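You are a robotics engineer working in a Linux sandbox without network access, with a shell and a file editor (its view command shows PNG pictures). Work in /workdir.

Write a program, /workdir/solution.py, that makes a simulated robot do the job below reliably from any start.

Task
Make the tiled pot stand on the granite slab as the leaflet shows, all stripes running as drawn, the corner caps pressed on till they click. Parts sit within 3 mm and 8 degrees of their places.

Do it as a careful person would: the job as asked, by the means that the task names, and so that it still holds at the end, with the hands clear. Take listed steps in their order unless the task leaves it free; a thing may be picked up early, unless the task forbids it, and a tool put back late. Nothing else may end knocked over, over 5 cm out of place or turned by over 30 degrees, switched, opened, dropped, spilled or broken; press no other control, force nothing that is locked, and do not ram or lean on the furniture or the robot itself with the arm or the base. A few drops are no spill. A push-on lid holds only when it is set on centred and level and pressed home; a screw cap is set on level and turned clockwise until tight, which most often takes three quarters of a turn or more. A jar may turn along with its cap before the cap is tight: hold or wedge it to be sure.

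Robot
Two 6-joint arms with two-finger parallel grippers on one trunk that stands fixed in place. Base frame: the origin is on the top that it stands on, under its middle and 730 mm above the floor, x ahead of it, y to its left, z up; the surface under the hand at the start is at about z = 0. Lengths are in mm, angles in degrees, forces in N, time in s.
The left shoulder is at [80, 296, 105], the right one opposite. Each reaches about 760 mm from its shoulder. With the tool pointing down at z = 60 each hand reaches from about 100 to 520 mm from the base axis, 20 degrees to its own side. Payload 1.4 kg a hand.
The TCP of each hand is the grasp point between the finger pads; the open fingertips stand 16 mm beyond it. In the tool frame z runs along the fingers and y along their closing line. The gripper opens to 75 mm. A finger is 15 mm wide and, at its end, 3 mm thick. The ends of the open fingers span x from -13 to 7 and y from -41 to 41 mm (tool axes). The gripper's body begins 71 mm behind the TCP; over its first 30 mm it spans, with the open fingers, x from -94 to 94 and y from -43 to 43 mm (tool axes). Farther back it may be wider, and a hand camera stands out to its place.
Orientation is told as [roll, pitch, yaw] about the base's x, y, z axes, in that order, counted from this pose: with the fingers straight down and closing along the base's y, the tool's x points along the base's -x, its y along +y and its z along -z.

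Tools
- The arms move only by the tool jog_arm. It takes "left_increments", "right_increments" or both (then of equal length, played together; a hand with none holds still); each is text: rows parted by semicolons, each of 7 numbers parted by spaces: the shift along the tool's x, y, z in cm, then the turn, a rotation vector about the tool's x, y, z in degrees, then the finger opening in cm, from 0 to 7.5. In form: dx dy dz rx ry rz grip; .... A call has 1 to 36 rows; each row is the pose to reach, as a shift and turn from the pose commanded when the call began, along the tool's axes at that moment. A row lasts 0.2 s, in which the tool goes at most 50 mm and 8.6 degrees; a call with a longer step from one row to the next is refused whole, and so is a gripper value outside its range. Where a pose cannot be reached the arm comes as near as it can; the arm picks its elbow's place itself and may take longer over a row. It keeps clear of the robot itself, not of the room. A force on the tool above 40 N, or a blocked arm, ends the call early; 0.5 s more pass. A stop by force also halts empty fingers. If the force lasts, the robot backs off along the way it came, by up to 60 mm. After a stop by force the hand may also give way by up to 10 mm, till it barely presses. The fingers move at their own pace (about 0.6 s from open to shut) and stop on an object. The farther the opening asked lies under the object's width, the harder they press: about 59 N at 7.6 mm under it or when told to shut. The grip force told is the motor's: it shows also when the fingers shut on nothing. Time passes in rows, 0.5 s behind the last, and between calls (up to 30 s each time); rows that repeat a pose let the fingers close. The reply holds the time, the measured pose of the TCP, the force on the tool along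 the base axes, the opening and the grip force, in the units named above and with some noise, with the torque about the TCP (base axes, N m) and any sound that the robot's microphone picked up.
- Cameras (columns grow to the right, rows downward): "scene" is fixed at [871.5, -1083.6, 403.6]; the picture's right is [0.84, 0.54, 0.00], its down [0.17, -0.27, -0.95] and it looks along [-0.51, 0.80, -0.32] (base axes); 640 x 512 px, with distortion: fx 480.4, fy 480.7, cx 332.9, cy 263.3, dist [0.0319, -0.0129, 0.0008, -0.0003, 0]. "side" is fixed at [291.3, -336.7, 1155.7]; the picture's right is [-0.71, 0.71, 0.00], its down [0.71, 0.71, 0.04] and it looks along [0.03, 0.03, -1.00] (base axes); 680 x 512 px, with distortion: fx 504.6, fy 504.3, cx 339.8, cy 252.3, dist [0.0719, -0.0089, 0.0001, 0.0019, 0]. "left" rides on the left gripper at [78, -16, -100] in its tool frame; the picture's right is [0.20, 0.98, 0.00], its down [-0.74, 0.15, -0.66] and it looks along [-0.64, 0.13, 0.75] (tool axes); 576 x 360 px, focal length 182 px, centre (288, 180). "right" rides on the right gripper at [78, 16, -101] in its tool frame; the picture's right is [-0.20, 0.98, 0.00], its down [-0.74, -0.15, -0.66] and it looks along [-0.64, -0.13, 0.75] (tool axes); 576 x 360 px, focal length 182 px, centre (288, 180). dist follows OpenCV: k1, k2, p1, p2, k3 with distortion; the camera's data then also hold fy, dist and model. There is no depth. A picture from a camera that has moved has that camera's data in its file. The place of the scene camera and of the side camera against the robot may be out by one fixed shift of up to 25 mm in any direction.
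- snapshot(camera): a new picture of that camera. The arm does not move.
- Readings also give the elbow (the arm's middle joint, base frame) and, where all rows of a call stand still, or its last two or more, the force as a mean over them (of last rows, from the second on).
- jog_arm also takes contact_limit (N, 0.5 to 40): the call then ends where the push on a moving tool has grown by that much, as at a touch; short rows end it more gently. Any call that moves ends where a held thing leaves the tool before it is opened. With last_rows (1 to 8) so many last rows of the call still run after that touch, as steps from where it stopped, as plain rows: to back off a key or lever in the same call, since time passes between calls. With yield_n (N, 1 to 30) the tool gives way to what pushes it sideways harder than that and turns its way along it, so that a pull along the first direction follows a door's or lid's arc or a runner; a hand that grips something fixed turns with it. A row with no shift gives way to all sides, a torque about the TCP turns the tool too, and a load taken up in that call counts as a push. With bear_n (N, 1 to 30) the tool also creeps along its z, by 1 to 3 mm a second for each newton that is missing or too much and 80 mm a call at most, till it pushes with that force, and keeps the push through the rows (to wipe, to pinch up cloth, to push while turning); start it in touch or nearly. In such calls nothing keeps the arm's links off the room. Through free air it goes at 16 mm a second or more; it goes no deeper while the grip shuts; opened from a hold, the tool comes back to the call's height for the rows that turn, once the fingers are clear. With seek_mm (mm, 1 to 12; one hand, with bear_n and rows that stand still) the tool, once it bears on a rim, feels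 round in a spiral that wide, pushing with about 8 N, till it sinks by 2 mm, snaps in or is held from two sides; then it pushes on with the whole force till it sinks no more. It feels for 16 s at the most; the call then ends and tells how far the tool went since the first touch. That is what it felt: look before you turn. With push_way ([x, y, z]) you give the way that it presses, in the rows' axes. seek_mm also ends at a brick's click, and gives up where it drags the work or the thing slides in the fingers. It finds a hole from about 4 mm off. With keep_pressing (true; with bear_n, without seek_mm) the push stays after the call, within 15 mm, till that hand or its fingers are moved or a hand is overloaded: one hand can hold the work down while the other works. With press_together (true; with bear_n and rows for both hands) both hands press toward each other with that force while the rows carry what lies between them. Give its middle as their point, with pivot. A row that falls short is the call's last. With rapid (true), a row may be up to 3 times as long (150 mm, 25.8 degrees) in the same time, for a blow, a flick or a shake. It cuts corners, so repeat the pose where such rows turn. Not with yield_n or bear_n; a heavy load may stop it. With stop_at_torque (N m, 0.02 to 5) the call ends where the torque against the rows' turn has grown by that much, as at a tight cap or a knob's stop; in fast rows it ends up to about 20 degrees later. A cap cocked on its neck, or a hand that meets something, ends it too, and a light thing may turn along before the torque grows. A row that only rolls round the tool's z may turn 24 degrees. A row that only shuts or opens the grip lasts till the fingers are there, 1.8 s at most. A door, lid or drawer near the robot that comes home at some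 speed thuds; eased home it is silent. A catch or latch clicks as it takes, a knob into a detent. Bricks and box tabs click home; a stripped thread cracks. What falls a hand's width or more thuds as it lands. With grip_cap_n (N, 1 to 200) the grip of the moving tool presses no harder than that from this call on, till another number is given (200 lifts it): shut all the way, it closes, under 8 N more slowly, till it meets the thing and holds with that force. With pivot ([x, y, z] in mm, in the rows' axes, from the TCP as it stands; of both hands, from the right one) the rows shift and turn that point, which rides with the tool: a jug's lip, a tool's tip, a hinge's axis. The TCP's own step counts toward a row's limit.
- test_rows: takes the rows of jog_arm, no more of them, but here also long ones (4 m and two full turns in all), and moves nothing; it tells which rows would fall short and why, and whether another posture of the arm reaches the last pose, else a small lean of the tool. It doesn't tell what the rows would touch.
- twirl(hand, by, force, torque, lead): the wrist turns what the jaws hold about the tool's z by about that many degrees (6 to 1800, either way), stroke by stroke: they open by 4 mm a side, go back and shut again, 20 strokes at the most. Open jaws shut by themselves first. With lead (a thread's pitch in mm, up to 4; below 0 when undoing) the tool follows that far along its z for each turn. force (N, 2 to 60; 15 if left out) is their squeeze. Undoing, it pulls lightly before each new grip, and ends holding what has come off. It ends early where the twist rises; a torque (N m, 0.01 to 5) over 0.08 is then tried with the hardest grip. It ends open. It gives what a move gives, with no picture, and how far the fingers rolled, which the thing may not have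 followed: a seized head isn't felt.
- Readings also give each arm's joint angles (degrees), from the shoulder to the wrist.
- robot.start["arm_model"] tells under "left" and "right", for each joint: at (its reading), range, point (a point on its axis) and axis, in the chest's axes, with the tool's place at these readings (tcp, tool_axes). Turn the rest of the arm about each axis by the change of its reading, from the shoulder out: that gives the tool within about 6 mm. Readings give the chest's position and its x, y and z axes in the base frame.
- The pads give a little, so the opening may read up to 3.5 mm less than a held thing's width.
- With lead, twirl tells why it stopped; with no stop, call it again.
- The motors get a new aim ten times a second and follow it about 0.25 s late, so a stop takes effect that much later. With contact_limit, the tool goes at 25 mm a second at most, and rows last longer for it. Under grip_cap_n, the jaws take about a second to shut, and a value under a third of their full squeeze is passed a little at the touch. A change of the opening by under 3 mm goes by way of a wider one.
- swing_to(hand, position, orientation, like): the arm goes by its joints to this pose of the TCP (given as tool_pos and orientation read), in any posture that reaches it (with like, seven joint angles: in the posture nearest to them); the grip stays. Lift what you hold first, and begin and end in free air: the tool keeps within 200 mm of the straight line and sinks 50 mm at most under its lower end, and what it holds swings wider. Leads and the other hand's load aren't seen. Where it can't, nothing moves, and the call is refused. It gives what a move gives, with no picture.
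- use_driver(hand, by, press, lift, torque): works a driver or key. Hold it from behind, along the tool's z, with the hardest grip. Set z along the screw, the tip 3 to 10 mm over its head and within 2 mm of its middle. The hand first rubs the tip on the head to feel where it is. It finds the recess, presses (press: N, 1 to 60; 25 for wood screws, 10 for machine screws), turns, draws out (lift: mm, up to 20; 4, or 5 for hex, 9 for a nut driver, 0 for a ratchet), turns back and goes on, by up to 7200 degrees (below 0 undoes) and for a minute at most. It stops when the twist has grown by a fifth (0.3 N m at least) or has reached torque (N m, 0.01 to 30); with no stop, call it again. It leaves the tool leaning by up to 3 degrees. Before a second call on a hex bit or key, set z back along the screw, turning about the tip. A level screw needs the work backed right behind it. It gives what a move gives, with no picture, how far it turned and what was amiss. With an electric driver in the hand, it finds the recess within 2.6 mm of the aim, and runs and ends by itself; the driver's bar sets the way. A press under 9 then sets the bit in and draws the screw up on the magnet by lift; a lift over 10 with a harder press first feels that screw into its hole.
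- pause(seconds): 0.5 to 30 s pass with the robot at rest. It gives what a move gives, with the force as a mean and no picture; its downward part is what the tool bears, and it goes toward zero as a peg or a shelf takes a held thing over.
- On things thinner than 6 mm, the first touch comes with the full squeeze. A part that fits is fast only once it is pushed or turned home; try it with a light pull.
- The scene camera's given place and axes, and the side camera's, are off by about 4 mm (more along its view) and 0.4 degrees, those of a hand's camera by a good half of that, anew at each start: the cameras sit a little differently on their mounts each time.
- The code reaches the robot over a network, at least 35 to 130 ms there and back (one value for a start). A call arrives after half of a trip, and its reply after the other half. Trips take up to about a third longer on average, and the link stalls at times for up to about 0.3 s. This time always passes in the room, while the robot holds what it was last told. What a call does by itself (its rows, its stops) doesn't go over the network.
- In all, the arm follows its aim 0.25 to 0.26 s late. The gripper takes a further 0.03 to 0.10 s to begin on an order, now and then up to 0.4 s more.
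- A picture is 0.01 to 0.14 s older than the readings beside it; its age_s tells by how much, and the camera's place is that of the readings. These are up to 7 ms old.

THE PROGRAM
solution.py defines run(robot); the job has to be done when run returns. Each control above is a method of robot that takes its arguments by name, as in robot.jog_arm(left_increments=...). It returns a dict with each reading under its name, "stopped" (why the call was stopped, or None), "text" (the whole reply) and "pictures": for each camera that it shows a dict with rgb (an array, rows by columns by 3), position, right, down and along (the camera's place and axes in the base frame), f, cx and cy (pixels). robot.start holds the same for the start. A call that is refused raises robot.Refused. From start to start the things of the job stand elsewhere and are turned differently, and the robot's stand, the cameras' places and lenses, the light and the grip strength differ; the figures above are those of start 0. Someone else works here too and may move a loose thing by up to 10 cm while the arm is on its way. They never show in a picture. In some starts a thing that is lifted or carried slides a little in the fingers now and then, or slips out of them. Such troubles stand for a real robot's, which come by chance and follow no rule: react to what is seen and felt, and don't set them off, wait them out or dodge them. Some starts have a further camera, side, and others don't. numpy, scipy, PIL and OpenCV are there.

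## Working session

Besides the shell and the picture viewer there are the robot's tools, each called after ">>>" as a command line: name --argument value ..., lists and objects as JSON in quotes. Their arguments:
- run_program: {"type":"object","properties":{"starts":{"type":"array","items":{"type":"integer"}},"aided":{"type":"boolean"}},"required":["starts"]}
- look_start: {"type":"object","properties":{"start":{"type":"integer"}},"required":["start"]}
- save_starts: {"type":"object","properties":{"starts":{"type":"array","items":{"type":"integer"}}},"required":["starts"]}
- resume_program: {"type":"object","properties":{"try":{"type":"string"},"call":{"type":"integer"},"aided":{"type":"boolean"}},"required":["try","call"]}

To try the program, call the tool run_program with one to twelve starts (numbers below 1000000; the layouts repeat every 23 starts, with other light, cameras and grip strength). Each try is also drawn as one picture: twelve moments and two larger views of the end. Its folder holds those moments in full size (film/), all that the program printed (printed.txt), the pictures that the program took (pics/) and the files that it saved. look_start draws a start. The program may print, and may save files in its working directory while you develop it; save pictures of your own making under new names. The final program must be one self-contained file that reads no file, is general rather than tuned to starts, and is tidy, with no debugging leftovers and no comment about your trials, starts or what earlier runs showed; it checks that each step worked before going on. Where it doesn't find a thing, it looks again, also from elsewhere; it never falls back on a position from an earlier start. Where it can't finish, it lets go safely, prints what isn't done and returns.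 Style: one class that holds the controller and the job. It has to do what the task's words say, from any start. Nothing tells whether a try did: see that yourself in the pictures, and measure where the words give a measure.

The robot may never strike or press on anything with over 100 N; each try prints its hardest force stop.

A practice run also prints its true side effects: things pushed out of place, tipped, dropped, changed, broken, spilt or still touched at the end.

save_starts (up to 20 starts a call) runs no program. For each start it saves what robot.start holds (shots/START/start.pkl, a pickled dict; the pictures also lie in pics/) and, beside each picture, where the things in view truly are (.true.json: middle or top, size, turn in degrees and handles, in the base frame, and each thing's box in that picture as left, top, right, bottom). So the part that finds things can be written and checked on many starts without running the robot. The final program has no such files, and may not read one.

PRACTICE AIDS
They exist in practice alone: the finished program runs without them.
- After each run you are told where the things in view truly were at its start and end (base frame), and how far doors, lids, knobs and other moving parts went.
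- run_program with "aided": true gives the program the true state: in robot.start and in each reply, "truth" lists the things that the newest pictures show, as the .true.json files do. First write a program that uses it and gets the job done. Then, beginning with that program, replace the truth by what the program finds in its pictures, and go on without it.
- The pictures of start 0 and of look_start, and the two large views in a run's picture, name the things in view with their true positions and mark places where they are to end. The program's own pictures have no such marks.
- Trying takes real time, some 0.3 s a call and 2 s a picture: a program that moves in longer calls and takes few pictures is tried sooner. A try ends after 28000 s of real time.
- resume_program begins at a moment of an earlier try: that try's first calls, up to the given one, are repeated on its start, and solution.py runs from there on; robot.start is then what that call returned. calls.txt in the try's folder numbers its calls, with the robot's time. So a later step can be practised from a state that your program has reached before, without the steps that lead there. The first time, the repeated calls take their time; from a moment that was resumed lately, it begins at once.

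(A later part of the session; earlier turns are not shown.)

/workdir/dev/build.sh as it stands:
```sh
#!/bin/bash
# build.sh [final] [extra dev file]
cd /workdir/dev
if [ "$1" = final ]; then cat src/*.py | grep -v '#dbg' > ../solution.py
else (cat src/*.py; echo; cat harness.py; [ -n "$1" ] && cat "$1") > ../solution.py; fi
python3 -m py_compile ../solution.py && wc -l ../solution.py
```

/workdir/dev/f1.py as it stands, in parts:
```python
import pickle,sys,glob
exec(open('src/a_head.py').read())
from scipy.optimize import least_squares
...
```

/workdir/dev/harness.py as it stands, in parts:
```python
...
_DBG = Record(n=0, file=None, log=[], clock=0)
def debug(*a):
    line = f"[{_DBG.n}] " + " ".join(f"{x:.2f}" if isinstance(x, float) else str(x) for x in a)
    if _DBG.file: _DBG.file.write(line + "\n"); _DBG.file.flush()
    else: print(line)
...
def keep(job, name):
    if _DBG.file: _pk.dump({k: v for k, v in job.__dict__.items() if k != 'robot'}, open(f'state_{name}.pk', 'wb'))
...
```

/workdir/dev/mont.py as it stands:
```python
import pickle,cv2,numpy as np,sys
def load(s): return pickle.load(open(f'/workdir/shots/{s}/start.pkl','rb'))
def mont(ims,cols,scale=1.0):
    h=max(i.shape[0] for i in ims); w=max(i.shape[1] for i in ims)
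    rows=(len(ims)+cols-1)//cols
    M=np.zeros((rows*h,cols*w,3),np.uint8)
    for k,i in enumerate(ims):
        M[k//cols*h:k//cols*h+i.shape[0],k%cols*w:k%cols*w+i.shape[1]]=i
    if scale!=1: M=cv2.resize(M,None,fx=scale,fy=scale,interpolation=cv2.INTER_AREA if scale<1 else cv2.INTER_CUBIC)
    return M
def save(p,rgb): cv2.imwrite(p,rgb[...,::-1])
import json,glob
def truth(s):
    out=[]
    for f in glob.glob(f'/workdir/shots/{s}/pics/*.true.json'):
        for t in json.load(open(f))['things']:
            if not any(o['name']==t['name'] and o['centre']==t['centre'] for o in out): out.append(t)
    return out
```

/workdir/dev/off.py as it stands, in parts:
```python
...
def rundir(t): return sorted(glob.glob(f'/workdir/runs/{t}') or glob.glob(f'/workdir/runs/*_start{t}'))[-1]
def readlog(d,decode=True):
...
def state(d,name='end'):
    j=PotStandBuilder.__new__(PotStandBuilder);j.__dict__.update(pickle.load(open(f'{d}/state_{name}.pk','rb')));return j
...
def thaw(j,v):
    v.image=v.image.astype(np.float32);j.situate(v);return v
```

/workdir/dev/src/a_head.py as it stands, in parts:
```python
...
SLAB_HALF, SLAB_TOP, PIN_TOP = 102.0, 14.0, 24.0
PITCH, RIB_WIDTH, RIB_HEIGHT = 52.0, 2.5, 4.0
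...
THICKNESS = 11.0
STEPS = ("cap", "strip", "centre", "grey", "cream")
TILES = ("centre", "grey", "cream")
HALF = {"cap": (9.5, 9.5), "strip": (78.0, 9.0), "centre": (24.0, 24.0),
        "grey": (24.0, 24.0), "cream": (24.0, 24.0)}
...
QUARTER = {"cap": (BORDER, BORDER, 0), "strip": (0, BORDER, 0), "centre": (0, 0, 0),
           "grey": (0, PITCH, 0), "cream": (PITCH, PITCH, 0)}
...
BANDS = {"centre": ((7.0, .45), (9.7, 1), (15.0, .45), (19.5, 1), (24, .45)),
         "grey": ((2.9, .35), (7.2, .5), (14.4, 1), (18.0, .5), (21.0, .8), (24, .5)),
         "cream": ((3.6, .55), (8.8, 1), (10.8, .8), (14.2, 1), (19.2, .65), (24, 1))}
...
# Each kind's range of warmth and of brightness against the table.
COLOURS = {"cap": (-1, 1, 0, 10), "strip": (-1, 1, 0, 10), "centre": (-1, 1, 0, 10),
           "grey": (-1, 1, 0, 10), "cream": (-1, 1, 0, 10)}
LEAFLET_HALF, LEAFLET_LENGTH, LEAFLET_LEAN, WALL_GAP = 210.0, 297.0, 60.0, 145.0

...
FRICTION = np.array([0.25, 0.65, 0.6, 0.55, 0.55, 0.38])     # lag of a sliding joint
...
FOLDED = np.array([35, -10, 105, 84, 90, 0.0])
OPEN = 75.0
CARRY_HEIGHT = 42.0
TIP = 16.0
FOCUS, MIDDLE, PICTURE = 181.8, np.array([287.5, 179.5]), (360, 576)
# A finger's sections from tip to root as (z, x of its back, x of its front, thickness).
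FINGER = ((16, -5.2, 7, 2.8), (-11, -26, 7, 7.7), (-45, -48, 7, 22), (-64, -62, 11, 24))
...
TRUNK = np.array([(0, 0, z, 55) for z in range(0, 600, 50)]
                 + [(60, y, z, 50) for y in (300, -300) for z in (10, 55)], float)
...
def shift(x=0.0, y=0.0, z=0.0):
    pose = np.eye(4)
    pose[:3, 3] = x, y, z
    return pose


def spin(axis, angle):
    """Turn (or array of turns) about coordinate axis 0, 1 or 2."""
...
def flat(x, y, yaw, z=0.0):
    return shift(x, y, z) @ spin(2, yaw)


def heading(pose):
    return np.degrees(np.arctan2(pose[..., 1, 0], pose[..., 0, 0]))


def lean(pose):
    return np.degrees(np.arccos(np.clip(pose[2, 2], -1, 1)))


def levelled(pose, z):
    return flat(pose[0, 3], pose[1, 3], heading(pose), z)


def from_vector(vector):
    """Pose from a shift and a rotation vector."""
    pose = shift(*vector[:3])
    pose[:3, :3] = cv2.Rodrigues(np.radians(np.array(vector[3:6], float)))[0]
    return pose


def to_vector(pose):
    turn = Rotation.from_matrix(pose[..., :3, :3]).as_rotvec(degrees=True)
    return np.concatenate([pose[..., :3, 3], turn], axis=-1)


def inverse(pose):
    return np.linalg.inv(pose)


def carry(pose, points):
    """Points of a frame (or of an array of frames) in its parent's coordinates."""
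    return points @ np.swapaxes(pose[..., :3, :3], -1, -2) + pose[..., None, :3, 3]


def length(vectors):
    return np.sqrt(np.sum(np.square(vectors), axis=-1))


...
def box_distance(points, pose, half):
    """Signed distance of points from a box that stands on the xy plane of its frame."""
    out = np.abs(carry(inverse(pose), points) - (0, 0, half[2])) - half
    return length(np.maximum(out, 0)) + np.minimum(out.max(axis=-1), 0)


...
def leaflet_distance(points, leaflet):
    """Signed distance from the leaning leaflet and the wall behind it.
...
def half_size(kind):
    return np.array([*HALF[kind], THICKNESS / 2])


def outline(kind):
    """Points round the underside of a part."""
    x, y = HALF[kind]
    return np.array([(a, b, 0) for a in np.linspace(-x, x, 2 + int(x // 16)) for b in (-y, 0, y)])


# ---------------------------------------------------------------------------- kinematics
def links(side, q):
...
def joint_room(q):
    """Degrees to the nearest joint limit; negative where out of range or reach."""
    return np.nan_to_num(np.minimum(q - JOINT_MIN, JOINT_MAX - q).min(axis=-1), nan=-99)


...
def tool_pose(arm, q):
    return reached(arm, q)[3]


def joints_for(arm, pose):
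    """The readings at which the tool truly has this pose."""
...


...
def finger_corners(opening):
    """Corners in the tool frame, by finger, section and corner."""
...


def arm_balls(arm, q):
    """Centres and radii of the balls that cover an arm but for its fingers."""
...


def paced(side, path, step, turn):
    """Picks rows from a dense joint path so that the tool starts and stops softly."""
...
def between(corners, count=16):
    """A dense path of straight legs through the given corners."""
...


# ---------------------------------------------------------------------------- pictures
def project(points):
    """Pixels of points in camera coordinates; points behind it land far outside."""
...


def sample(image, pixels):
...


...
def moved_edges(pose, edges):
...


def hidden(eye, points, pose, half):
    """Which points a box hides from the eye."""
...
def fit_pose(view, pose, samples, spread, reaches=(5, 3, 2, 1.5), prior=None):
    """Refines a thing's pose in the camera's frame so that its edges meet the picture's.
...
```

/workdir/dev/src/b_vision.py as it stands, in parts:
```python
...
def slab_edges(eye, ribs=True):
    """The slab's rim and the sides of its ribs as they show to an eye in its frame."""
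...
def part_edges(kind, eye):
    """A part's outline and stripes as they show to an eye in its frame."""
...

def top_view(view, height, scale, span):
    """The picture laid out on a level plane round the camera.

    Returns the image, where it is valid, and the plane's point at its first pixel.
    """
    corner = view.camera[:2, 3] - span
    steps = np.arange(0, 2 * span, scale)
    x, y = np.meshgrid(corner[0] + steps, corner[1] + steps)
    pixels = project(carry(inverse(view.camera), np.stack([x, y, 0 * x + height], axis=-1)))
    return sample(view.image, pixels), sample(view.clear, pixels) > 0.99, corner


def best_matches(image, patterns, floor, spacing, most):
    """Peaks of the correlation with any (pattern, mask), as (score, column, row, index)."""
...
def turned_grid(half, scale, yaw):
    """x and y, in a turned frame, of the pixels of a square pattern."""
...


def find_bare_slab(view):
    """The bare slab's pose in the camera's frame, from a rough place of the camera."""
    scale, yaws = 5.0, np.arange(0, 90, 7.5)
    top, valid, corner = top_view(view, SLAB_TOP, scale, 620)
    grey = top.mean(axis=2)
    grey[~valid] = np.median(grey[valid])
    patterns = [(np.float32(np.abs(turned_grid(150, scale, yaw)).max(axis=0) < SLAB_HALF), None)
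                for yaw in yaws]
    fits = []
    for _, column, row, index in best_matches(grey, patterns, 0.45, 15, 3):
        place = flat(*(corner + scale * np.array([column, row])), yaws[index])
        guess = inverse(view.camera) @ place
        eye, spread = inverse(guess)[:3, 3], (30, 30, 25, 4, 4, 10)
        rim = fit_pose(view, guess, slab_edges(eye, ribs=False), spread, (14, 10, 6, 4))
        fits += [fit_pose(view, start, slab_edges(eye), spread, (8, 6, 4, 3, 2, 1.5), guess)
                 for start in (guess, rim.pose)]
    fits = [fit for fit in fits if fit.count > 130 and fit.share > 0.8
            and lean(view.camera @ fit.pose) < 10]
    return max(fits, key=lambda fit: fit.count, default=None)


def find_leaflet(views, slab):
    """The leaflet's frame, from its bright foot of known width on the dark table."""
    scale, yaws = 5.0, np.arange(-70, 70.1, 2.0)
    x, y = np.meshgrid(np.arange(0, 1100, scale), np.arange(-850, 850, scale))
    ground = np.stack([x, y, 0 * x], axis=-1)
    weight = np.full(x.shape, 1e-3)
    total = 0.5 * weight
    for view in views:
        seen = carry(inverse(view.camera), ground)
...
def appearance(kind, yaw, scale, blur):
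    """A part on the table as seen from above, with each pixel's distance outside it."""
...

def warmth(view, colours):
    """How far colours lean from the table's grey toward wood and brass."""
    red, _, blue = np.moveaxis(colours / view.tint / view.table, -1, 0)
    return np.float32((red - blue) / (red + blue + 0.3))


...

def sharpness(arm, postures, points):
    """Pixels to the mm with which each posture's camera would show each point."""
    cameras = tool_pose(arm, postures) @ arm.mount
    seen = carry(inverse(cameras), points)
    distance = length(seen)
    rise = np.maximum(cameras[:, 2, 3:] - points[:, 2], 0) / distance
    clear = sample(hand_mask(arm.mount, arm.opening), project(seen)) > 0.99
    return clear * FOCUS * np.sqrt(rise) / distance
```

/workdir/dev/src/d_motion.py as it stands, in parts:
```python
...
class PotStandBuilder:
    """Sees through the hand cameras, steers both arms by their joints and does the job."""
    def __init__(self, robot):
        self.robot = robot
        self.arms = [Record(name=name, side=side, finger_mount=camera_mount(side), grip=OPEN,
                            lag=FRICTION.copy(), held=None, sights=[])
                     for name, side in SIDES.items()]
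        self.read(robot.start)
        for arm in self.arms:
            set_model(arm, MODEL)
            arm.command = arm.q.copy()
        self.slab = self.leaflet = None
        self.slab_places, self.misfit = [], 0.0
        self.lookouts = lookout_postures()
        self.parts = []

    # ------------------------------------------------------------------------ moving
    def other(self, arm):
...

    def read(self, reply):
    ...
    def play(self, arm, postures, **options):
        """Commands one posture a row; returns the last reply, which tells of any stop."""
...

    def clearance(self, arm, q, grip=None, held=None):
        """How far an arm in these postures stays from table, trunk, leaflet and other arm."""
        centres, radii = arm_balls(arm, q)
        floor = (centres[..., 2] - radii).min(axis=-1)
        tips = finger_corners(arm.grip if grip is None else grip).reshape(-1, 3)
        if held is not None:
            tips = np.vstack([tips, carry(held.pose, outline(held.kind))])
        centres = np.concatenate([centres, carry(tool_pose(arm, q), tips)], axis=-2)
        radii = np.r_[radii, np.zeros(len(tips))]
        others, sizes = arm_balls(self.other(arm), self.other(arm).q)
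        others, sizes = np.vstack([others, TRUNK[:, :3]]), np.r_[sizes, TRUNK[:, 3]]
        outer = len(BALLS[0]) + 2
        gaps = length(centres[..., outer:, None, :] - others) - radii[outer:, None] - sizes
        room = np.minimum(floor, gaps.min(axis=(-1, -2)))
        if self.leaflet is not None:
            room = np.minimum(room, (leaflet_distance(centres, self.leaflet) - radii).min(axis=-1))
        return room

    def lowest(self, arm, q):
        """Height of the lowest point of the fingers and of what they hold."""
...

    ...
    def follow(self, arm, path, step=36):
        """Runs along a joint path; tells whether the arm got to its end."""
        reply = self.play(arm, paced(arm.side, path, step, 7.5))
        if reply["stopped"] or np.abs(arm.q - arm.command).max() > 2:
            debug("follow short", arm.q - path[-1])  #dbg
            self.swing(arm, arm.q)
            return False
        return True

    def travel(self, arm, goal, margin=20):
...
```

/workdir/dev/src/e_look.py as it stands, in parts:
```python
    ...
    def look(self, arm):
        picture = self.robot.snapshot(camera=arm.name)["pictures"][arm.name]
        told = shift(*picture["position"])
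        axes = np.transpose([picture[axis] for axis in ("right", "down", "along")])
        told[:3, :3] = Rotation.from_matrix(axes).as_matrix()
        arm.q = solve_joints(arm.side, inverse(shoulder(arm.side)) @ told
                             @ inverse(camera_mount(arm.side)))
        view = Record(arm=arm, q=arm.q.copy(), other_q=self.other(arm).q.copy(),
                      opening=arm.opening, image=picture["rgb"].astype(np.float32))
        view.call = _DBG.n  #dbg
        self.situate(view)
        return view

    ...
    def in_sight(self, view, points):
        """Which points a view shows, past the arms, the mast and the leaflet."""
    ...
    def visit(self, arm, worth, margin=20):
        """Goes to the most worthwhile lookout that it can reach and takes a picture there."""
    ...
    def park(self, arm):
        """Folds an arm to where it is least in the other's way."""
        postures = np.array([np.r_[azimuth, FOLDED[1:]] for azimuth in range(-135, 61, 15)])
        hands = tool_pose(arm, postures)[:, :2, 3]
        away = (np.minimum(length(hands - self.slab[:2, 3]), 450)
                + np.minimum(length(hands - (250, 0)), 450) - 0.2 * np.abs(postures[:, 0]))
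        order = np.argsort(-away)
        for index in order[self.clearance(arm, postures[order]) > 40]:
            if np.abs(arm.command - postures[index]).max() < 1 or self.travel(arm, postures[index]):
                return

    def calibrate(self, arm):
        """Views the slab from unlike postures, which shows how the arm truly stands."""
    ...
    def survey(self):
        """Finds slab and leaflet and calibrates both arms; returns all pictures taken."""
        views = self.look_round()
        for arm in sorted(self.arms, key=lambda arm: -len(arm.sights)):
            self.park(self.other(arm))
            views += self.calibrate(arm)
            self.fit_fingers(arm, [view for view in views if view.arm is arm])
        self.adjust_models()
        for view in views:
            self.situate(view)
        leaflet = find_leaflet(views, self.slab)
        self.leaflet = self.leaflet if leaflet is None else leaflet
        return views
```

View /workdir/dev/a.png

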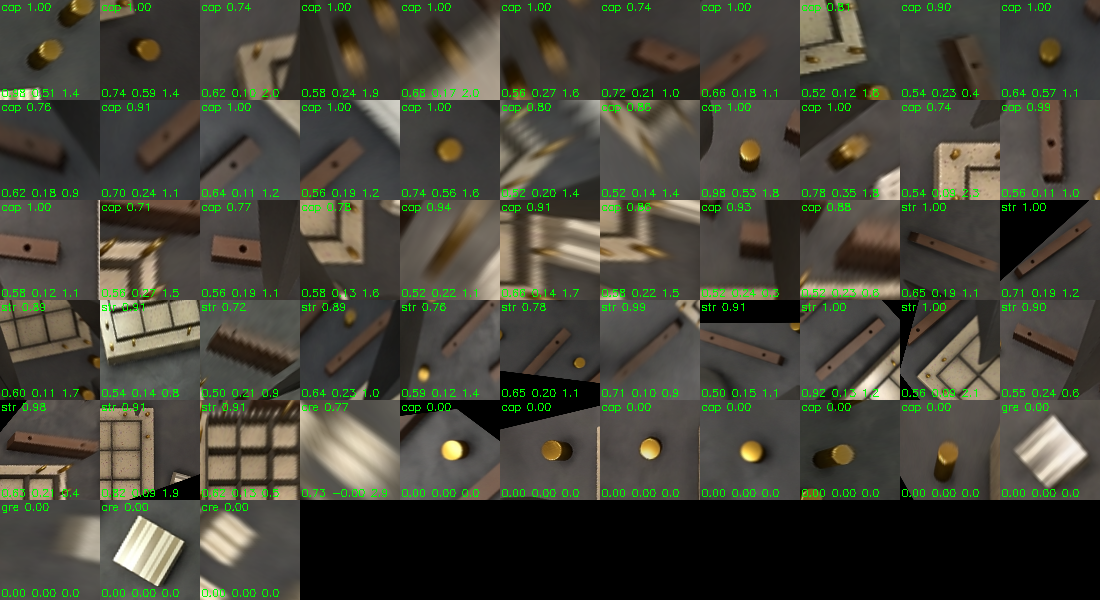

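```bash
cd /workdir/dev && python3 - <<'E'
s=open('src/b_vision.py').read()
old=s[s.index("def find_bare_slab"):s.index("def find_leaflet")]
new='''def fit_slab(view, guess, placed, spread, reaches=(5, 3, 2, 1.5), skip=None):
    """Refines the slab's world pose by its own edges and those of the parts placed on it."""
    eye = (inverse(guess) @ view.camera)[:3, 3]
    groups = [(None, slab_edges(eye))] + [
        (part, moved_edges(part.pose, part_edges(part.kind, carry(inverse(part.pose), eye[None])[0])))
        for part in placed if part is not skip]
    blockers = list(placed)
    if view.held is not None:
        blockers.append(Record(kind=view.held.kind, pose=inverse(guess) @ view.tool @ view.held.pose))
    edges = np.vstack([edges[unhidden(eye, edges, [part for part in blockers if part is not owner])]
                       for owner, edges in groups])
    return fit_pose(view, inverse(view.camera) @ guess, edges, spread, reaches)


def find_slab(view, placed=(), yaws=np.arange(0, 90, 7.5)):
    """Finds the slab anywhere in a picture, from a rough place of the camera."""
    scale = 5.0
    top, valid, corner = top_view(view, SLAB_TOP, scale, 620)
    grey = top.mean(axis=2)
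    grey[~valid] = np.median(grey[valid])
    patterns = []
    for yaw in yaws:
        x, y = turned_grid(150, scale, yaw)
        points = np.stack([x, y, 0 * x + SLAB_TOP + 1], axis=-1)
        bright = np.maximum(np.abs(x), np.abs(y)) < SLAB_HALF
        for part in placed:
            if part.kind == "strip":
                bright &= box_distance(points, part.pose, half_size("strip")) > 0
        patterns.append((np.float32(bright), None))
    fits, spread = [], (30, 30, 25, 4, 4, 10)
    for _, column, row, index in best_matches(grey, patterns, 0.4, 15, 3):
        guess = flat(*(corner + scale * np.array([column, row])), yaws[index])
        pose = inverse(view.camera) @ guess
        rim = fit_pose(view, pose, slab_edges(inverse(pose)[:3, 3], ribs=False), spread,
                       (14, 10, 6, 4))
        fits += [fit_slab(view, start, placed, spread, (8, 6, 4, 3, 2, 1.5))
                 for start in (guess, view.camera @ rim.pose)]
    fits = [fit for fit in fits if fit.count > 130 and fit.share > (0.65 if placed else 0.8)
            and lean(view.camera @ fit.pose) < 10]
    return max(fits, key=lambda fit: fit.count, default=None)


'''
s=s.replace(old,new)
s=s.replace('''def top_view(''','''def unhidden(eye, edges, parts):
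    """Which edge samples none of these parts hides or crowds."""
    seen = np.ones(len(edges), bool)
    for part in parts:
        seen &= ~hidden(eye, edges[:, :3], part.pose, half_size(part.kind) + 1)
    return seen


def top_view(''')
old=s[s.index("def warmth"):s.index("def sharpness")]
new='''def stand_out(view, kind, colours):
    """The colour feature in which a kind of part differs most from the table."""
    red, green, blue = np.moveaxis(colours / view.tint / view.table, -1, 0)
    if kind == "cap":
        return np.float32(np.clip((red + green) / 2 - 1.4 * blue, 0, 0.6))
    if kind == "strip":
        return np.float32(np.clip((red - blue) / (red + blue + 0.3), 0, 0.25))
    return np.float32(np.minimum((red + green + blue) / 3, 5))


def resemblance(view, kind, pose, whole=0.5):
    """How well the picture shows a part of this kind at a pose in the camera's frame, 0 to 1."""
    blur = round(max(1, 1.1 * length(pose[:3, 3]) / FOCUS))
    pattern, out = appearance(kind, 0, 1.5, blur)
    steps = 1.5 * (np.arange(len(out)) - len(out) // 2)
    x, y = np.meshgrid(steps, steps)
    upper, lower = (project(carry(pose, np.stack([x, y, 0 * x + z], axis=-1)))
                    for z in (THICKNESS, 0))
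    colours, clear = sample(view.image, upper), sample(view.clear, upper) > 0.99
    inside, ring = clear & (out < -2), clear & (out > 3) & (out < 9)
    if inside.sum() < whole * np.sum(out < -2) or not ring.any():
        return 0.0
    value = stand_out(view, kind, colours)
    red, green, blue = colours[inside].mean(axis=0) / view.tint / view.table
    view.colour = (float((red - blue) / (red + blue)), float(green))  #dbg
    low, high, dark, bright = COLOURS[kind]
    if not (low < (red - blue) / (red + blue + 1e-6) < high and dark < green < bright):
        return 0.0
    if kind in BANDS:
        return np.corrcoef(value[inside] + 1e-6 * x[inside], pattern[inside])[0, 1]
    limit = max(np.median(value[inside]) / 2, 0.2 if kind == "cap" else 0.03)
    beside = np.minimum(value, stand_out(view, kind, sample(view.image, lower))) < limit
    ends = [beside[ring & (sign * x > HALF[kind][0])] for sign in (1, -1)]
    free = min(np.mean(zone) if len(zone) else 1 - whole / 2 for zone in [beside[ring]] + ends)
    return np.mean(value[inside] > limit) * min(1, 0.3 + free)


def fit_part(view, kind, guess, spread, reaches=(5, 3, 2, 1.5), others=(), whole=0.5):
    """Refines a part's world pose; the result tells how well the picture bears it out."""
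    eye = (inverse(guess) @ view.camera)[:3, 3]
    edges = part_edges(kind, eye)
    edges = edges[unhidden(view.camera[:3, 3], moved_edges(guess, edges), others)]
    fit = fit_pose(view, inverse(view.camera) @ guess, edges, spread, reaches)
    return Record(kind=kind, pose=view.camera @ fit.pose, share=fit.share, count=fit.count,
                  likeness=resemblance(view, kind, fit.pose, whole),
                  sharpness=FOCUS / length(fit.pose[:3, 3]))


def find_parts(view, height=0.0, span=400):
    """All parts that a picture shows lying flat at the given height."""
    found = []
    for kinds, scale, step in ((TILES, 2.5, 10), (("cap",), 2.5, 180), (("strip",), 3.5, 4)):
        top, valid, corner = top_view(view, height + THICKNESS, scale, span)
        image = stand_out(view, kinds[0], top)
        image[~valid] = kinds is TILES
        image += 0.02 * np.random.default_rng(0).standard_normal(image.shape, np.float32)
        choices = [(kind, yaw) for kind in kinds
                   for yaw in range(0, 90 if kind == "centre" else 180, step)]
        patterns = [(pattern, np.float32(out < 12) if kind == "strip" else None)
                    for kind, yaw in choices for pattern, out in [appearance(kind, yaw, scale, 2)]]
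        for _, column, row, index in best_matches(image, patterns, 0.5, int(25 / scale), 30):
            kind, yaw = choices[index]
            guess = flat(*(corner + scale * np.array([column, row])), yaw, height)
            if kind in ("grey", "cream"):
                trials = [(kind, guess @ spin(2, turn)) for kind in TILES[1:] for turn in (0, 90)]
                kind, guess = max(trials, key=lambda trial: resemblance(
                    view, trial[0], inverse(view.camera) @ trial[1]))
            part = fit_part(view, kind, guess, (6, 6, 1.5, 0.3, 0.3, 6), (4, 2.5, 1.5), whole=0.85)
            part.colour = getattr(view, "colour", None)  #dbg
            if part.likeness > 0.72 and part.share > 0.45:
                found.append(part)
    return found


'''
s=s.replace(old,new)
open('src/b_vision.py','w').write(s)
s=open('src/a_head.py').read()
old=s[s.index("COLOURS ="):s.index("LEAFLET_HALF, LEAFLET_LENGTH,")]
s=s.replace(old,'''COLOURS = {"cap": (0.15, 1, 0.6, 9), "strip": (0.05, 0.5, 0.5, 1.6), "centre": (0, 0.5, 1.2, 9),
           "grey": (-0.12, 0.12, 1.2, 9), "cream": (-0.05, 0.25, 1.4, 9)}
''')
s=s.replace("CARRY_HEIGHT = 42.0\n",'''CARRY_HEIGHT = 42.0
TILTS = (0, 12, -12, 22, -24, 31, 39, 46)       # of the fingers about their closing line
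DEPTH = {"cap": 7.0, "strip": 6.5, "centre": 5.5, "grey": 5.5, "cream": 5.0}     # of the grip
''')
s=s.replace('''# ---------------------------------------------------------------------------- pictures''','''def finger_skin(opening):
    """Points that lie densely on the fingers' long edges, in the tool frame."""
    corners = finger_corners(opening)
    edges = [np.linspace(corners[:, k], corners[:, k + 1], 5) for k in range(len(FINGER) - 1)]
    return np.reshape(edges, (-1, 3))


def symmetries(kind):
    """The turns that leave a part looking the same."""
    return spin(2, np.arange(0.0, 360, {"cap": 20, "centre": 90}.get(kind, 180)))


@lru_cache(None)
def grasps(kind):
    """The ways to hold a part: the tool's poses in its frame, and what each one costs."""
    poses, costs = [], []
    yaws = range(0, 360, {"cap": 20, "strip": 180}.get(kind, 90))
    for yaw, tilt, along in itertools.product(yaws, TILTS, (0, 28, -28, 62, -62)):
        if along and kind != "strip":
            continue
        tool = spin(2, yaw) @ spin(1, 180 - tilt)
        back, front = FINGER[0][1:3]
        anchor = np.clip((back + front) / 2 + tilt / 7.5, back, front)
        tips = carry(tool, np.array([(x, 0, TIP) for x in (anchor, back, front)]))
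        height = THICKNESS - DEPTH[kind] - 0.045 * abs(tilt) - tips[:, 2].min()
        poses.append(shift(along - tips[0, 0], -tips[0, 1], height) @ tool)
        costs.append((tilt / 22) ** 2 + (along / 30) ** 2)
    return np.array(poses), np.array(costs)


# ---------------------------------------------------------------------------- pictures''')
open('src/a_head.py','w').write(s)

s=open('src/d_motion.py').read()
s=s.replace("lag=FRICTION.copy(), held=None, sights=[])","lag=np.array([FRICTION, FRICTION]), held=None, sights=[], rest=FOLDED)")
s=s.replace('''        self.parts = []
''','''        self.parts, self.placed = [], []          # loose in the world's frame, in the slab's
        self.slots = [Record(kind=kind, pose=spin(2, turn) @ flat(*place, SLAB_TOP), failures=0)
                      for kind, place in QUARTER.items()
                      for turn in range(0, 1 if kind == "centre" else 360, 90)]
        x, y = np.meshgrid(np.arange(-120.0, 860, 30), np.arange(-990.0, 991, 30))
        self.ground = np.c_[x.ravel(), y.ravel(), np.full(x.size, THICKNESS)]
        self.seen = np.zeros(len(self.ground))
''')
s=s.replace('''    def clearance(self, arm, q, grip=None, held=None):''','''    def clearance(self, arm, q, grip=None, held=None, other_q=None):''')
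s=s.replace("others, sizes = arm_balls(self.other(arm), self.other(arm).q)","others, sizes = arm_balls(self.other(arm), self.other(arm).q if other_q is None else other_q)")
s=s.replace('''        if reply["stopped"] or np.abs(arm.q - arm.command).max() > 2:
''','''        miss = to_vector(inverse(tool_pose(arm, arm.q)) @ tool_pose(arm, arm.command))
        if reply["stopped"] or length(miss[:3]) > 20 or length(miss[3:]) > 4:
''')
s+='''
    def straight(self, arm, pose, step=12):
        """Moves the tool along a line, as far as its joints allow."""
        start = tool_pose(arm, arm.command)
        move = to_vector(inverse(start) @ pose)
        path = joints_for(arm, np.array([start @ from_vector(part * move)
                                         for part in np.linspace(0, 1, 16)]))
        path = path[np.cumprod(joint_room(path) > 0, dtype=bool)]
        return len(path) > 1 and self.follow(arm, path, step)

    def rise(self, arm, height=CARRY_HEIGHT):
        """Lifts straight up till the lowest point of hand and load is at that height."""
        lift = height - self.lowest(arm, arm.q)
        return lift < 1 or self.straight(arm, shift(z=lift) @ tool_pose(arm, arm.q))

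    def descend(self, arm, pose, height, push=0.0):
        """Comes down on a pose with every joint sliding a known way, so that its lag is known.

        The run-up lies height above the pose; the command ends push below it.
        """
        heights = np.r_[np.linspace(height, 0, int(height / 3) + 2), -push]
        path = joints_for(arm, np.array([shift(z=z) @ pose for z in heights]))
        if joint_room(path).min() < -1.5:
            return False
        way = np.where(path[-2] < path[0] - 0.05, -1, 1)
        back = (way < 0).astype(int), np.arange(6)
        lag, run_up = way * arm.lag[back], way * np.clip(1.0 - np.abs(path[-2] - path[0]), 0.3, 1)
        lead = paced(arm.side, between([arm.command, path[0] - run_up - lag]), 12, 5)
        rows = np.vstack([lead, path[0] - run_up + lag, path[0] - run_up / 2 + lag, path + lag])
        if self.play(arm, rows)["stopped"]:
            return False
        debug("descend", way * (path[-2] - arm.q))  #dbg
        if not push:
            arm.lag[back] = np.clip(arm.lag[back] + 0.6 * way * (path[-2] - arm.q), -0.5, 1.5)
        return True

    def set_grip(self, arm, opening):
        arm.grip = float(np.clip(opening, 0, OPEN))
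        self.play(arm, np.array([arm.command] * 2))
'''
open('src/d_motion.py','w').write(s)

s=open('src/e_look.py').read()
s=s.replace("find_bare_slab(view)","find_slab(view)")
s=s.replace("opening=arm.opening, image=","held=arm.held, opening=arm.opening, image=")
s=s.replace('''            if np.abs(arm.command - postures[index]).max() < 1 or self.travel(arm, postures[index]):
                return
''','''            if np.abs(arm.command - postures[index]).max() < 1 or self.travel(arm, postures[index]):
                arm.rest = postures[index]
                return
''')
s=s.replace('''        """Finds slab and leaflet and calibrates both arms; returns all pictures taken."""''','''        """Finds slab and leaflet, calibrates both arms and notes the parts seen meanwhile."""''')
s=s.replace('''        self.leaflet = self.leaflet if leaflet is None else leaflet
        return views
''','''        self.leaflet = self.leaflet if leaflet is None else leaflet
        for view in views:
            self.note_parts(view)

    # ------------------------------------------------------------------------ finding parts
    def slab_gap(self, points):
        return box_distance(points, self.slab, np.array([SLAB_HALF, SLAB_HALF, PIN_TOP / 2]))

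    def note_parts(self, view, span=400):
        """Adds the loose parts that a picture shows to the known ones."""
        shown = self.in_sight(view, self.ground) & (
            np.abs(self.ground - view.camera[:3, 3])[:, :2].max(axis=1) < span - 60)
        self.seen = np.maximum(self.seen, shown * sharpness(view.arm, view.q[None], self.ground)[0])
        for part in find_parts(view, span=span):
            corners = carry(part.pose, 0.7 * outline(part.kind) + (0, 0, THICKNESS))
            if self.in_sight(view, corners).mean() < 0.6 or self.slab_gap(corners).min() < 0:
                continue
            if view.held and length((view.tool @ view.held.pose - part.pose)[:2, 3]) < 25:
                continue
            rivals = [known for known in self.parts if overlap(known, part)]
            if all(part.sharpness > min(0.85 * known.sharpness, 0.7) for known in rivals):
                self.parts = [known for known in self.parts if not overlap(known, part)] + [part]

    def loose(self, kind):
        return [part for part in self.parts if part.kind == kind]

    def search(self, kind, near=None):
        """Looks over the parts of the table not yet seen well, till it knows such a part."""
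        centre = self.slab[:3, 3] if near is None else near
        reach = np.min([length(self.ground - arm.base[:3, 3]) for arm in self.arms], axis=0)
        free = (leaflet_distance(self.ground, self.leaflet) > 5) & (self.slab_gap(self.ground) > 0)
        weight = free * (reach < 800) / (1 + (length(self.ground - centre) / 330) ** 4)
        wanted = sum(slot.kind == kind for slot in self.slots) if near is None else 1
        known = 0 if near is None else len(self.loose(kind))
        active = self.arms[0]
        for _ in range(14):
            if len(self.loose(kind)) >= known + wanted:
                return
            cells = np.flatnonzero(weight * (0.45 - self.seen) > 0.002)
            if not len(cells):
                return
            points = self.ground[cells]
            sharp = [np.minimum(sharpness(arm, self.lookouts, points), 0.45) for arm in self.arms]
            gains = [(np.maximum(one - np.maximum(self.seen[cells], 0.2), 0) @ weight[cells])
                     * (1.3 if arm is active else 1) for arm, one in zip(self.arms, sharp)]
            index = int(np.argmax([gain.max() for gain in gains]))
            active = self.arms[index]
            self.park(self.other(active))
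            view = self.visit(active, gains[index])
            if view is None:
                weight[cells] *= np.where(sharp[index][gains[index].argmax()] > 0.2, 0.3, 1)
                continue
            self.note_parts(view)
            weight *= np.where(sharpness(active, view.q[None], self.ground)[0] > 0.3, 0.4, 1)
            debug("search", kind, active.name, float(gains[index].max()), len(self.parts))  #dbg
''')
open('src/e_look.py','w').write(s)
s=open('src/a_head.py').read()
s=s.replace('''# ---------------------------------------------------------------------------- kinematics''','''def overlap(first, second):
    """Whether two parts claim the same piece of table."""
    return any(box_distance(carry(a.pose, 0.8 * outline(a.kind) + (0, 0, THICKNESS / 2)), b.pose,
                            half_size(b.kind)).min() < 0
               for a, b in ((first, second), (second, first)))


def width(kind):
    return 2 * HALF[kind][1]


# ---------------------------------------------------------------------------- kinematics''')
open('src/a_head.py','w').write(s)
E
cat > src/f_plan.py <<'E'

    # ------------------------------------------------------------------------ planning
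    def elbow_room(self, arm, q, grip, ignore=None):
        """How far fingers and gripper stay from the slab and the loose parts."""
        tools = tool_pose(arm, q)
        centres, radii = arm_balls(arm, q)
        points = np.concatenate([carry(tools, finger_skin(grip)), centres], axis=-2)
        radii = np.r_[np.zeros(points.shape[-2] - len(radii)), radii + 3]
        gaps = [box_distance(points, part.pose, half_size(part.kind))
                for part in self.parts if part is not ignore]
        return (np.min(gaps + [self.slab_gap(points)], axis=0) - radii).min(axis=-1)

    def strain(self, arm, tools):
        """Postures for tool poses, and how awkward each is to reach and to lift from."""
        q = joints_for(arm, tools)
        lifted = joints_for(arm, shift(z=CARRY_HEIGHT - 8) @ tools)
        room = np.minimum(joint_room(q), joint_room(lifted))
        stretch = length(tools[..., :2, 3] - arm.base[:2, 3]) / 450
        return q, np.where(room > 2, 8 / np.maximum(room, 2) + stretch ** 2, np.inf)

    def pick_costs(self, arm, part):
        """What each of the part's grasps costs where it lies; infinite where it is barred."""
        poses, costs = grasps(part.kind)
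        q, strain = self.strain(arm, part.pose @ poses)
        costs, able = costs + strain, np.isfinite(strain)
        if able.any():
            grip = width(part.kind) + 7
            room = self.clearance(arm, q[able], grip, other_q=self.other(arm).rest)
            near = self.elbow_room(arm, q[able], grip, part)
            costs[able] += np.where((room > 2) & (near > 1),
                                    20 / np.maximum(room, 2) + 6 / np.maximum(near, 1), np.inf)
        return costs

    def slot_costs(self, arm, kind, poses):
        """For each grasp the cost of its best free slot, with that slot and the part's turn."""
        slots = [slot for slot in self.slots if slot.kind == kind]
        turns = symmetries(kind)
        places = np.array([slot.pose @ turns for slot in slots]).reshape(-1, 4, 4)
        q, costs = self.strain(arm, self.slab @ places[:, None] @ poses)
        costs += 1.5 * np.repeat([slot.failures for slot in slots], len(turns))[:, None]
        costs[:, (-poses[:, 2, 2] < np.cos(np.radians(35))) | (np.abs(poses[:, 0, 3]) > 45)] = np.inf
        if kind == "grey":
            costs += 2 * np.abs(poses[:, 1, 1])      # the fingers have more room along the stripes
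        able = np.isfinite(costs)
        if able.any():
            room = self.clearance(arm, q[able], width(kind), other_q=self.other(arm).rest)
            costs[able] += np.where(room > 8, 40 / np.maximum(room, 8), np.inf)
        best = costs.argmin(axis=0)
        return costs.min(axis=0), [(slots[index // len(turns)], places[index]) for index in best]

    def free_spot(self, arm, kind, grasp):
        """The best free place on the table to set a part down for the next grasp, or None."""
        middle = self.ground[(self.seen > 0.3) & (self.ground[:, 0] > 100)] * (1, 1, 0)
        yaws = np.arange(0, 360, 30)
        spots = np.array([flat(x, y, yaw) for x, y, _ in middle for yaw in yaws])
        q, costs = self.strain(arm, spots @ grasp)
        spots, q, costs = (one[np.isfinite(costs)] for one in (spots, q, costs))
        gap = self.table_room(kind, spots)
        spots, q, costs = (one[gap > 12] for one in (spots, q, costs + 60 / np.maximum(gap, 12)))
        onward = 30 + length(spots[:, :3, 3] - self.slab[:3, 3]) / 30
        poses, own = grasps(kind)
        for taker in self.arms:
            ending = own + self.slot_costs(taker, kind, poses)[0]
            chosen = np.argsort(ending)[:54 if kind == "cap" else 12]
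            for index in chosen[np.isfinite(ending[chosen])]:
                onward = np.minimum(onward, ending[index] + self.strain(taker, spots @ poses[index])[1])
        for index in np.argsort(costs + onward)[:200]:
            if (self.clearance(arm, q[index], width(kind), other_q=self.other(arm).rest) > 5
                    and self.elbow_room(arm, q[index], width(kind) + 14) > 3):
                return spots[index], costs[index] + onward[index]
        return None, np.inf

    def table_room(self, kind, spots):
        """How far a part at these spots would lie from everything else."""
        points = carry(spots, outline(kind) + (0, 0, THICKNESS / 2))
        gaps = [box_distance(points, part.pose, half_size(part.kind)) for part in self.parts]
        gaps += [length(points[..., :2] - foot) - 120 for foot in np.unique(TRUNK[:, :2], axis=0)]
        gaps += [self.slab_gap(points) - 5, leaflet_distance(points, self.leaflet) - 30]
        return np.minimum(np.min(gaps, axis=(0, -1)), 40)

    def choose_pick(self, kind):
        """The best (arm, part, grasp): straight to a slot if it can be, else by the table."""
        poses, options = grasps(kind)[0], []
        for arm in self.arms:
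            ending = self.slot_costs(arm, kind, poses)[0]
            for part in self.loose(kind):
                costs = self.pick_costs(arm, part) + (arm is not self.active)
                costs += np.where(np.isfinite(ending), ending, 50)
                for failed in getattr(part, "failed", ()):
                    costs += 12 * (length(part.pose[:3, :3] @ poses[:, :3, 0].T - failed[:3, :1]).T.max() < 0)
                options += [(costs[index], arm, part, poses[index], np.isfinite(ending[index]))
                            for index in np.argsort(costs)[:4] if np.isfinite(costs[index])]
        for cost, arm, part, grasp, direct in sorted(options, key=lambda option: option[0])[:10]:
            if direct or self.free_spot(arm, kind, grasp)[0] is not None:
                debug("choose", kind, arm.name, part.pose[:2, 3], "tilt", float(180 - lean(grasp)), float(cost))  #dbg
                return arm, part, grasp
        return None
E
python3 - <<'E'
s=open('/workdir/dev/src/f_plan.py').read()
s=s.replace('''                for failed in getattr(part, "failed", ()):
                    costs += 12 * (length(part.pose[:3, :3] @ poses[:, :3, 0].T - failed[:3, :1]).T.max() < 0)
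''','''                for tried, tool in self.failed_picks:
                    apart = to_vector(inverse(tool) @ part.pose @ poses) / (25, 25, 25, 9, 9, 25)
                    costs += 25 * (tried is arm) * (length(apart) < 1)
''')
open('/workdir/dev/src/f_plan.py','w').write(s)
s=open('/workdir/dev/src/d_motion.py').read()
s=s.replace("        self.seen = np.zeros(len(self.ground))\n","        self.seen = np.zeros(len(self.ground))\n        self.active, self.failed_picks = None, []\n")
open('/workdir/dev/src/d_motion.py','w').write(s)
E
python3 t9.py
```

```text
1.1716090185301644
cap good 52 bad 47 missed sharp [0.72 0.54 0.38 0.28 0.26 0.25 0.25 0.25 0.24 0.21 0.19]
  good 2/50/98 [0.22 0.74 0.62 0.35 0.31 1.21] [2.9  1.   0.79 0.54 0.54 1.6 ] [6.55 1.   1.   0.83 0.65 2.54]
  bad [12.99  0.8   0.59  0.37  0.3   1.18] [62.51  1.    0.74  0.49  0.55  1.63] [135.37   1.     1.     0.73   0.67   2.68]
strip good 29 bad 23 missed sharp [0.38 0.34 0.32 0.3  0.3  0.29 0.29 0.28 0.27 0.27 0.27 0.26]
  good 2/50/98 [0.38 0.84 0.55 0.41 0.08 0.92] [1.75 1.   0.91 0.53 0.19 1.09] [10.89  1.    1.    0.85  0.26  1.47]
  bad [16.18  0.75  0.48  0.43  0.07  0.5 ] [76.66  0.91  0.62  0.63  0.16  1.02] [141.14   1.     0.94   1.01   0.27   1.18]
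centre good 21 bad 0 missed sharp [0.29 0.27 0.24 0.21 0.2  0.16 0.14 0.14 0.13 0.13 0.11 0.1 ]
  good 2/50/98 [0.81 0.81 0.8  0.47 0.1  2.  ] [3.13 0.89 0.93 0.61 0.18 2.21] [6.47 0.93 1.   0.84 0.21 2.51]
grey good 64 bad 1 missed sharp [0.51 0.31 0.31 0.29 0.29 0.28 0.27 0.27 0.27 0.27 0.26 0.26]
  good 2/50/98 [ 0.54  0.77  0.59  0.37 -0.03  1.82] [2.64 0.95 0.85 0.51 0.03 2.23] [9.69 0.99 0.99 0.81 0.05 2.76]
  bad [12.92  0.73  0.6   0.41 -0.03  2.43] [12.92  0.73  0.6   0.41 -0.03  2.43] [12.92  0.73  0.6   0.41 -0.03  2.43]
cream good 82 bad 3 missed sharp [0.67 0.36 0.33 0.29 0.27 0.27 0.26 0.25 0.24 0.23 0.23 0.23]
  good 2/50/98 [0.62 0.78 0.77 0.34 0.   2.23] [3.8  0.91 0.95 0.5  0.07 2.79] [8.28 0.98 1.   0.69 0.1  3.28]
  bad [12.55  0.77  0.6   0.36 -0.    2.62] [22.17  0.77  0.75  0.41  0.03  2.93] [22.64  0.91  0.92  0.41  0.05  2.95]
```

```bash
cd /workdir/dev && cat > src/g_work.py <<'E'

    # ------------------------------------------------------------------------ picking
    def sight_part(self, view, part, slack):
        """Measures a known part anew in a close view; forgets it if it is not there."""
        spread = (slack, slack, 1 + slack / 4, 0.4, 0.4, 0.01 if part.kind == "cap" else slack)
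        found = fit_part(view, part.kind, part.pose, spread, (slack + 2, 4, 2.5, 1.5))
        debug("part", part.kind, to_vector(inverse(part.pose) @ found.pose), found.share, float(found.likeness))  #dbg
        if found.likeness > 0.65 and found.share > 0.4:
            part.pose, part.sharpness = found.pose, found.sharpness
            return True
        self.parts = [known for known in self.parts if known is not part]
        self.note_parts(view)
        return False

    def sight_held(self, view):
        """Measures how the part lies between the fingers; tells whether it is there."""
        held = view.arm.held
        spread = (4, 0.7, 3, 0.8, 6, 0.8) if abs(held.pose[1, 1]) > 0.7 else (0.7, 4, 3, 6, 0.8, 0.8)
        found = fit_part(view, held.kind, view.tool @ held.pose, spread, (6, 4, 2.5, 1.5))
        pose = inverse(view.tool) @ found.pose
        debug("held", to_vector(inverse(held.pose) @ pose), "y", float(pose[1, 3]), found.share, float(found.likeness))  #dbg
        held.pose = pose
        return found.share > 0.4

    def pick(self, arm, part, grasp):
        """Takes a loose part up; tells whether it is in the hand."""
        self.park(self.other(arm))
        self.active = arm
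        q = joints_for(arm, part.pose @ grasp)
        arm.grip = next(width(part.kind) + extra for extra in (18, 12, 7) if extra == 7
                        or self.elbow_room(arm, q, width(part.kind) + extra, part) > 4)
        if not self.travel(arm, joints_for(arm, shift(z=CARRY_HEIGHT - 8) @ part.pose @ grasp)):
            self.failed_picks.append((arm, part.pose @ grasp))
            return False
        for attempt in range(5):
            view = self.look(arm)
            if not self.sight_part(view, part, 2 if attempt else 6):
                self.rise(arm)
                return False
            miss = to_vector(inverse(part.pose) @ view.tool @ inverse(grasp))
            debug("pick miss", miss)  #dbg
            if length(miss[:2]) < 2.5 and abs(miss[2]) < 1.2:
                break
            self.descend(arm, part.pose @ grasp, 12)
        self.set_grip(arm, width(part.kind) - 7)
        debug("closed", arm.opening)  #dbg
        self.parts = [known for known in self.parts if known is not part]
        arm.held = Record(kind=part.kind, pose=inverse(tool_pose(arm, arm.q)) @ part.pose)
        if part.kind == "cap":
            arm.held.pose = arm.held.pose @ spin(2, heading(grasp @ spin(1, 180)))
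        self.rise(arm)
        return self.sight_held(self.look(arm))

    # ------------------------------------------------------------------------ placing
    def sight_slab(self, view, guess, slack):
        fit = fit_slab(view, guess, self.placed, (slack, slack, 1 + slack / 3, 0.4, 0.4, slack / 3),
                       (slack + 1, 3, 2, 1.5))
        debug("slab", to_vector(inverse(guess) @ view.camera @ fit.pose), fit.count, fit.share)  #dbg
        return view.camera @ fit.pose if fit.count > 60 and fit.share > 0.55 else None

    def insert(self, arm, slot, place):
        held = arm.held
        barrier = RIB_HEIGHT if held.kind in TILES else PIN_TOP - SLAB_TOP
        slab = self.slab

        def tool(height):
            return slab @ shift(z=height) @ place @ inverse(held.pose)

        def measure(slack):
            nonlocal slab
            view = self.look(arm)
            self.sight_held(view)
            found = self.sight_slab(view, slab, slack)
            if found is None:
                found = view.camera @ find_slab(view, self.placed, heading(slab) + np.arange(-20, 21, 5)).pose
                self.slab = levelled(found, 0)
            slab = found
            miss = to_vector(inverse(slab @ place) @ view.tool @ held.pose)
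            debug("MISS", miss, arm.force)  #dbg
            return miss

        self.travel(arm, joints_for(arm, tool(CARRY_HEIGHT - SLAB_TOP)))
        measure(6)
        for attempt in range(4):
            for _ in range(2):
                self.descend(arm, tool(barrier + 3), 8)
                miss = measure(2)
                if length(miss[:2]) < 0.5:
                    break
            self.descend(arm, tool(0), barrier + 8, push=5)
            miss = measure(2)
            if miss[2] < (5 if held.kind == "cap" else 1.5):
                break
        if held.kind == "cap":
            for push in range(10, 90, 10):
                lead = paced(arm.side, between([arm.command, joints_for(arm, tool(-push))]), 4, 3)
                reply = self.play(arm, lead)
                debug("push", push, to_vector(inverse(tool(0)) @ tool_pose(arm, arm.q)), arm.force, reply.get("sound"), reply["text"][-150:] if "click" in reply["text"] else "")  #dbg
                if "click" in reply["text"] or reply["stopped"]:
                    break
            self.play(arm, paced(arm.side, between([arm.command, joints_for(arm, tool(-2))]), 8, 3))
            measure(2)
        self.set_grip(arm, width(held.kind) + (2 if held.kind == "cream" else 5))
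        debug("opened", arm.opening)  #dbg
        arm.held = None
        self.rise(arm)
        view = self.look(arm)
        slab = self.sight_slab(view, slab, 2)
        found = fit_part(view, held.kind, slab @ place, (2, 2, 3, 3, 3, 3))
        debug("PLACED", held.kind, to_vector(inverse(slab @ place) @ found.pose), found.share, float(found.likeness))  #dbg
        self.placed.append(Record(kind=held.kind, pose=place))
        self.slots = [other for other in self.slots if other is not slot]

    def set_down(self, arm):
        held = arm.held
        spot, cost = self.free_spot(arm, held.kind, inverse(held.pose))
        debug("spot", spot[:2, 3], float(cost))  #dbg
        tool = spot @ inverse(held.pose)
        self.travel(arm, joints_for(arm, shift(z=CARRY_HEIGHT) @ tool))
        self.descend(arm, tool, 12, push=3)
        self.set_grip(arm, width(held.kind) + 12)
        self.parts.append(Record(kind=held.kind, pose=levelled(tool_pose(arm, arm.q) @ held.pose, 0), sharpness=0.5))
        arm.held = None
        self.rise(arm)

    def work(self):
        if self.slab is None:
            self.survey()
        for kind in STEPS:
            for _ in range(12):
                if not any(slot.kind == kind for slot in self.slots):
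                    break
                keep(self, _DBG.n)  #dbg
                self.search(kind)
                choice = self.choose_pick(kind)
                if choice is None:
                    debug("no choice", kind)  #dbg
                    break
                arm = choice[0]
                if self.pick(*choice):
                    costs, places = self.slot_costs(arm, kind, inverse(arm.held.pose)[None])
                    if np.isfinite(costs[0]):
                        self.insert(arm, *places[0])
                    else:
                        self.set_down(arm)
                elif arm.held:
                    arm.held = None
E
./build.sh; cat > t11.py <<'E'
from off import *
j=state(rundir('007_start13'));j.robot=None
for a in j.arms: a.rest=FOLDED*[-2,1,1,1,1,1];a.held=None
k=PotStandBuilder(Record(start=readlog(rundir('007_start13'),False)[0][2]))
for n in ('placed','slots','ground','seen','active','failed_picks'): setattr(j,n,getattr(k,n))
t=time.time()
for v in j.views: v.held=None;j.note_parts(thaw(j,v))
print(time.time()-t,[(p.kind,p.pose[:2,3].round()) for p in j.parts])
for kind in STEPS:
    t=time.time();c=j.choose_pick(kind);print(time.time()-t)
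    t=time.time();print(j.free_spot(c[0],kind,c[2])[1],time.time()-t)
E
python3 t11.py
```

```text
1431 ../solution.py
39.29557132720947 [('cream', array([438., 281.])), ('grey', array([149., 190.])), ('cap', array([ 163., -383.])), ('grey', array([231., 104.])), ('cream', array([411., 105.])), ('cap', array([ 522., -414.])), ('strip', array([ 439., -304.])), ('cream', array([ 183., -135.])), ('centre', array([318., 179.])), ('grey', array([ 507., -105.])), ('grey', array([140., -27.])), ('cream', array([419.,  14.])), ('cap', array([ 198., -236.])), ('cap', array([ 153., -329.])), ('strip', array([ 412., -271.]))]
[0] choose cap right [ 163.42 -383.28] tilt 0.00 3.25
1.9710948467254639
3.6961767332872615 2.575817823410034
[0] choose strip right [ 439.07 -304.44] tilt 12.00 4.46
0.13894033432006836
3.8476837766778895 0.5494372844696045
[0] choose centre left [318.32 178.76] tilt 22.00 5.91
0.0626215934753418
5.176590442961036 0.4392409324645996
[0] choose grey right [139.89 -26.66] tilt 0.00 4.21
0.1579296588897705
3.939188803627274 0.42164063453674316
[0] choose cream right [ 183.17 -134.83] tilt 0.00 3.47
0.14098405838012695
3.8684916542739725 0.417590856552124
```

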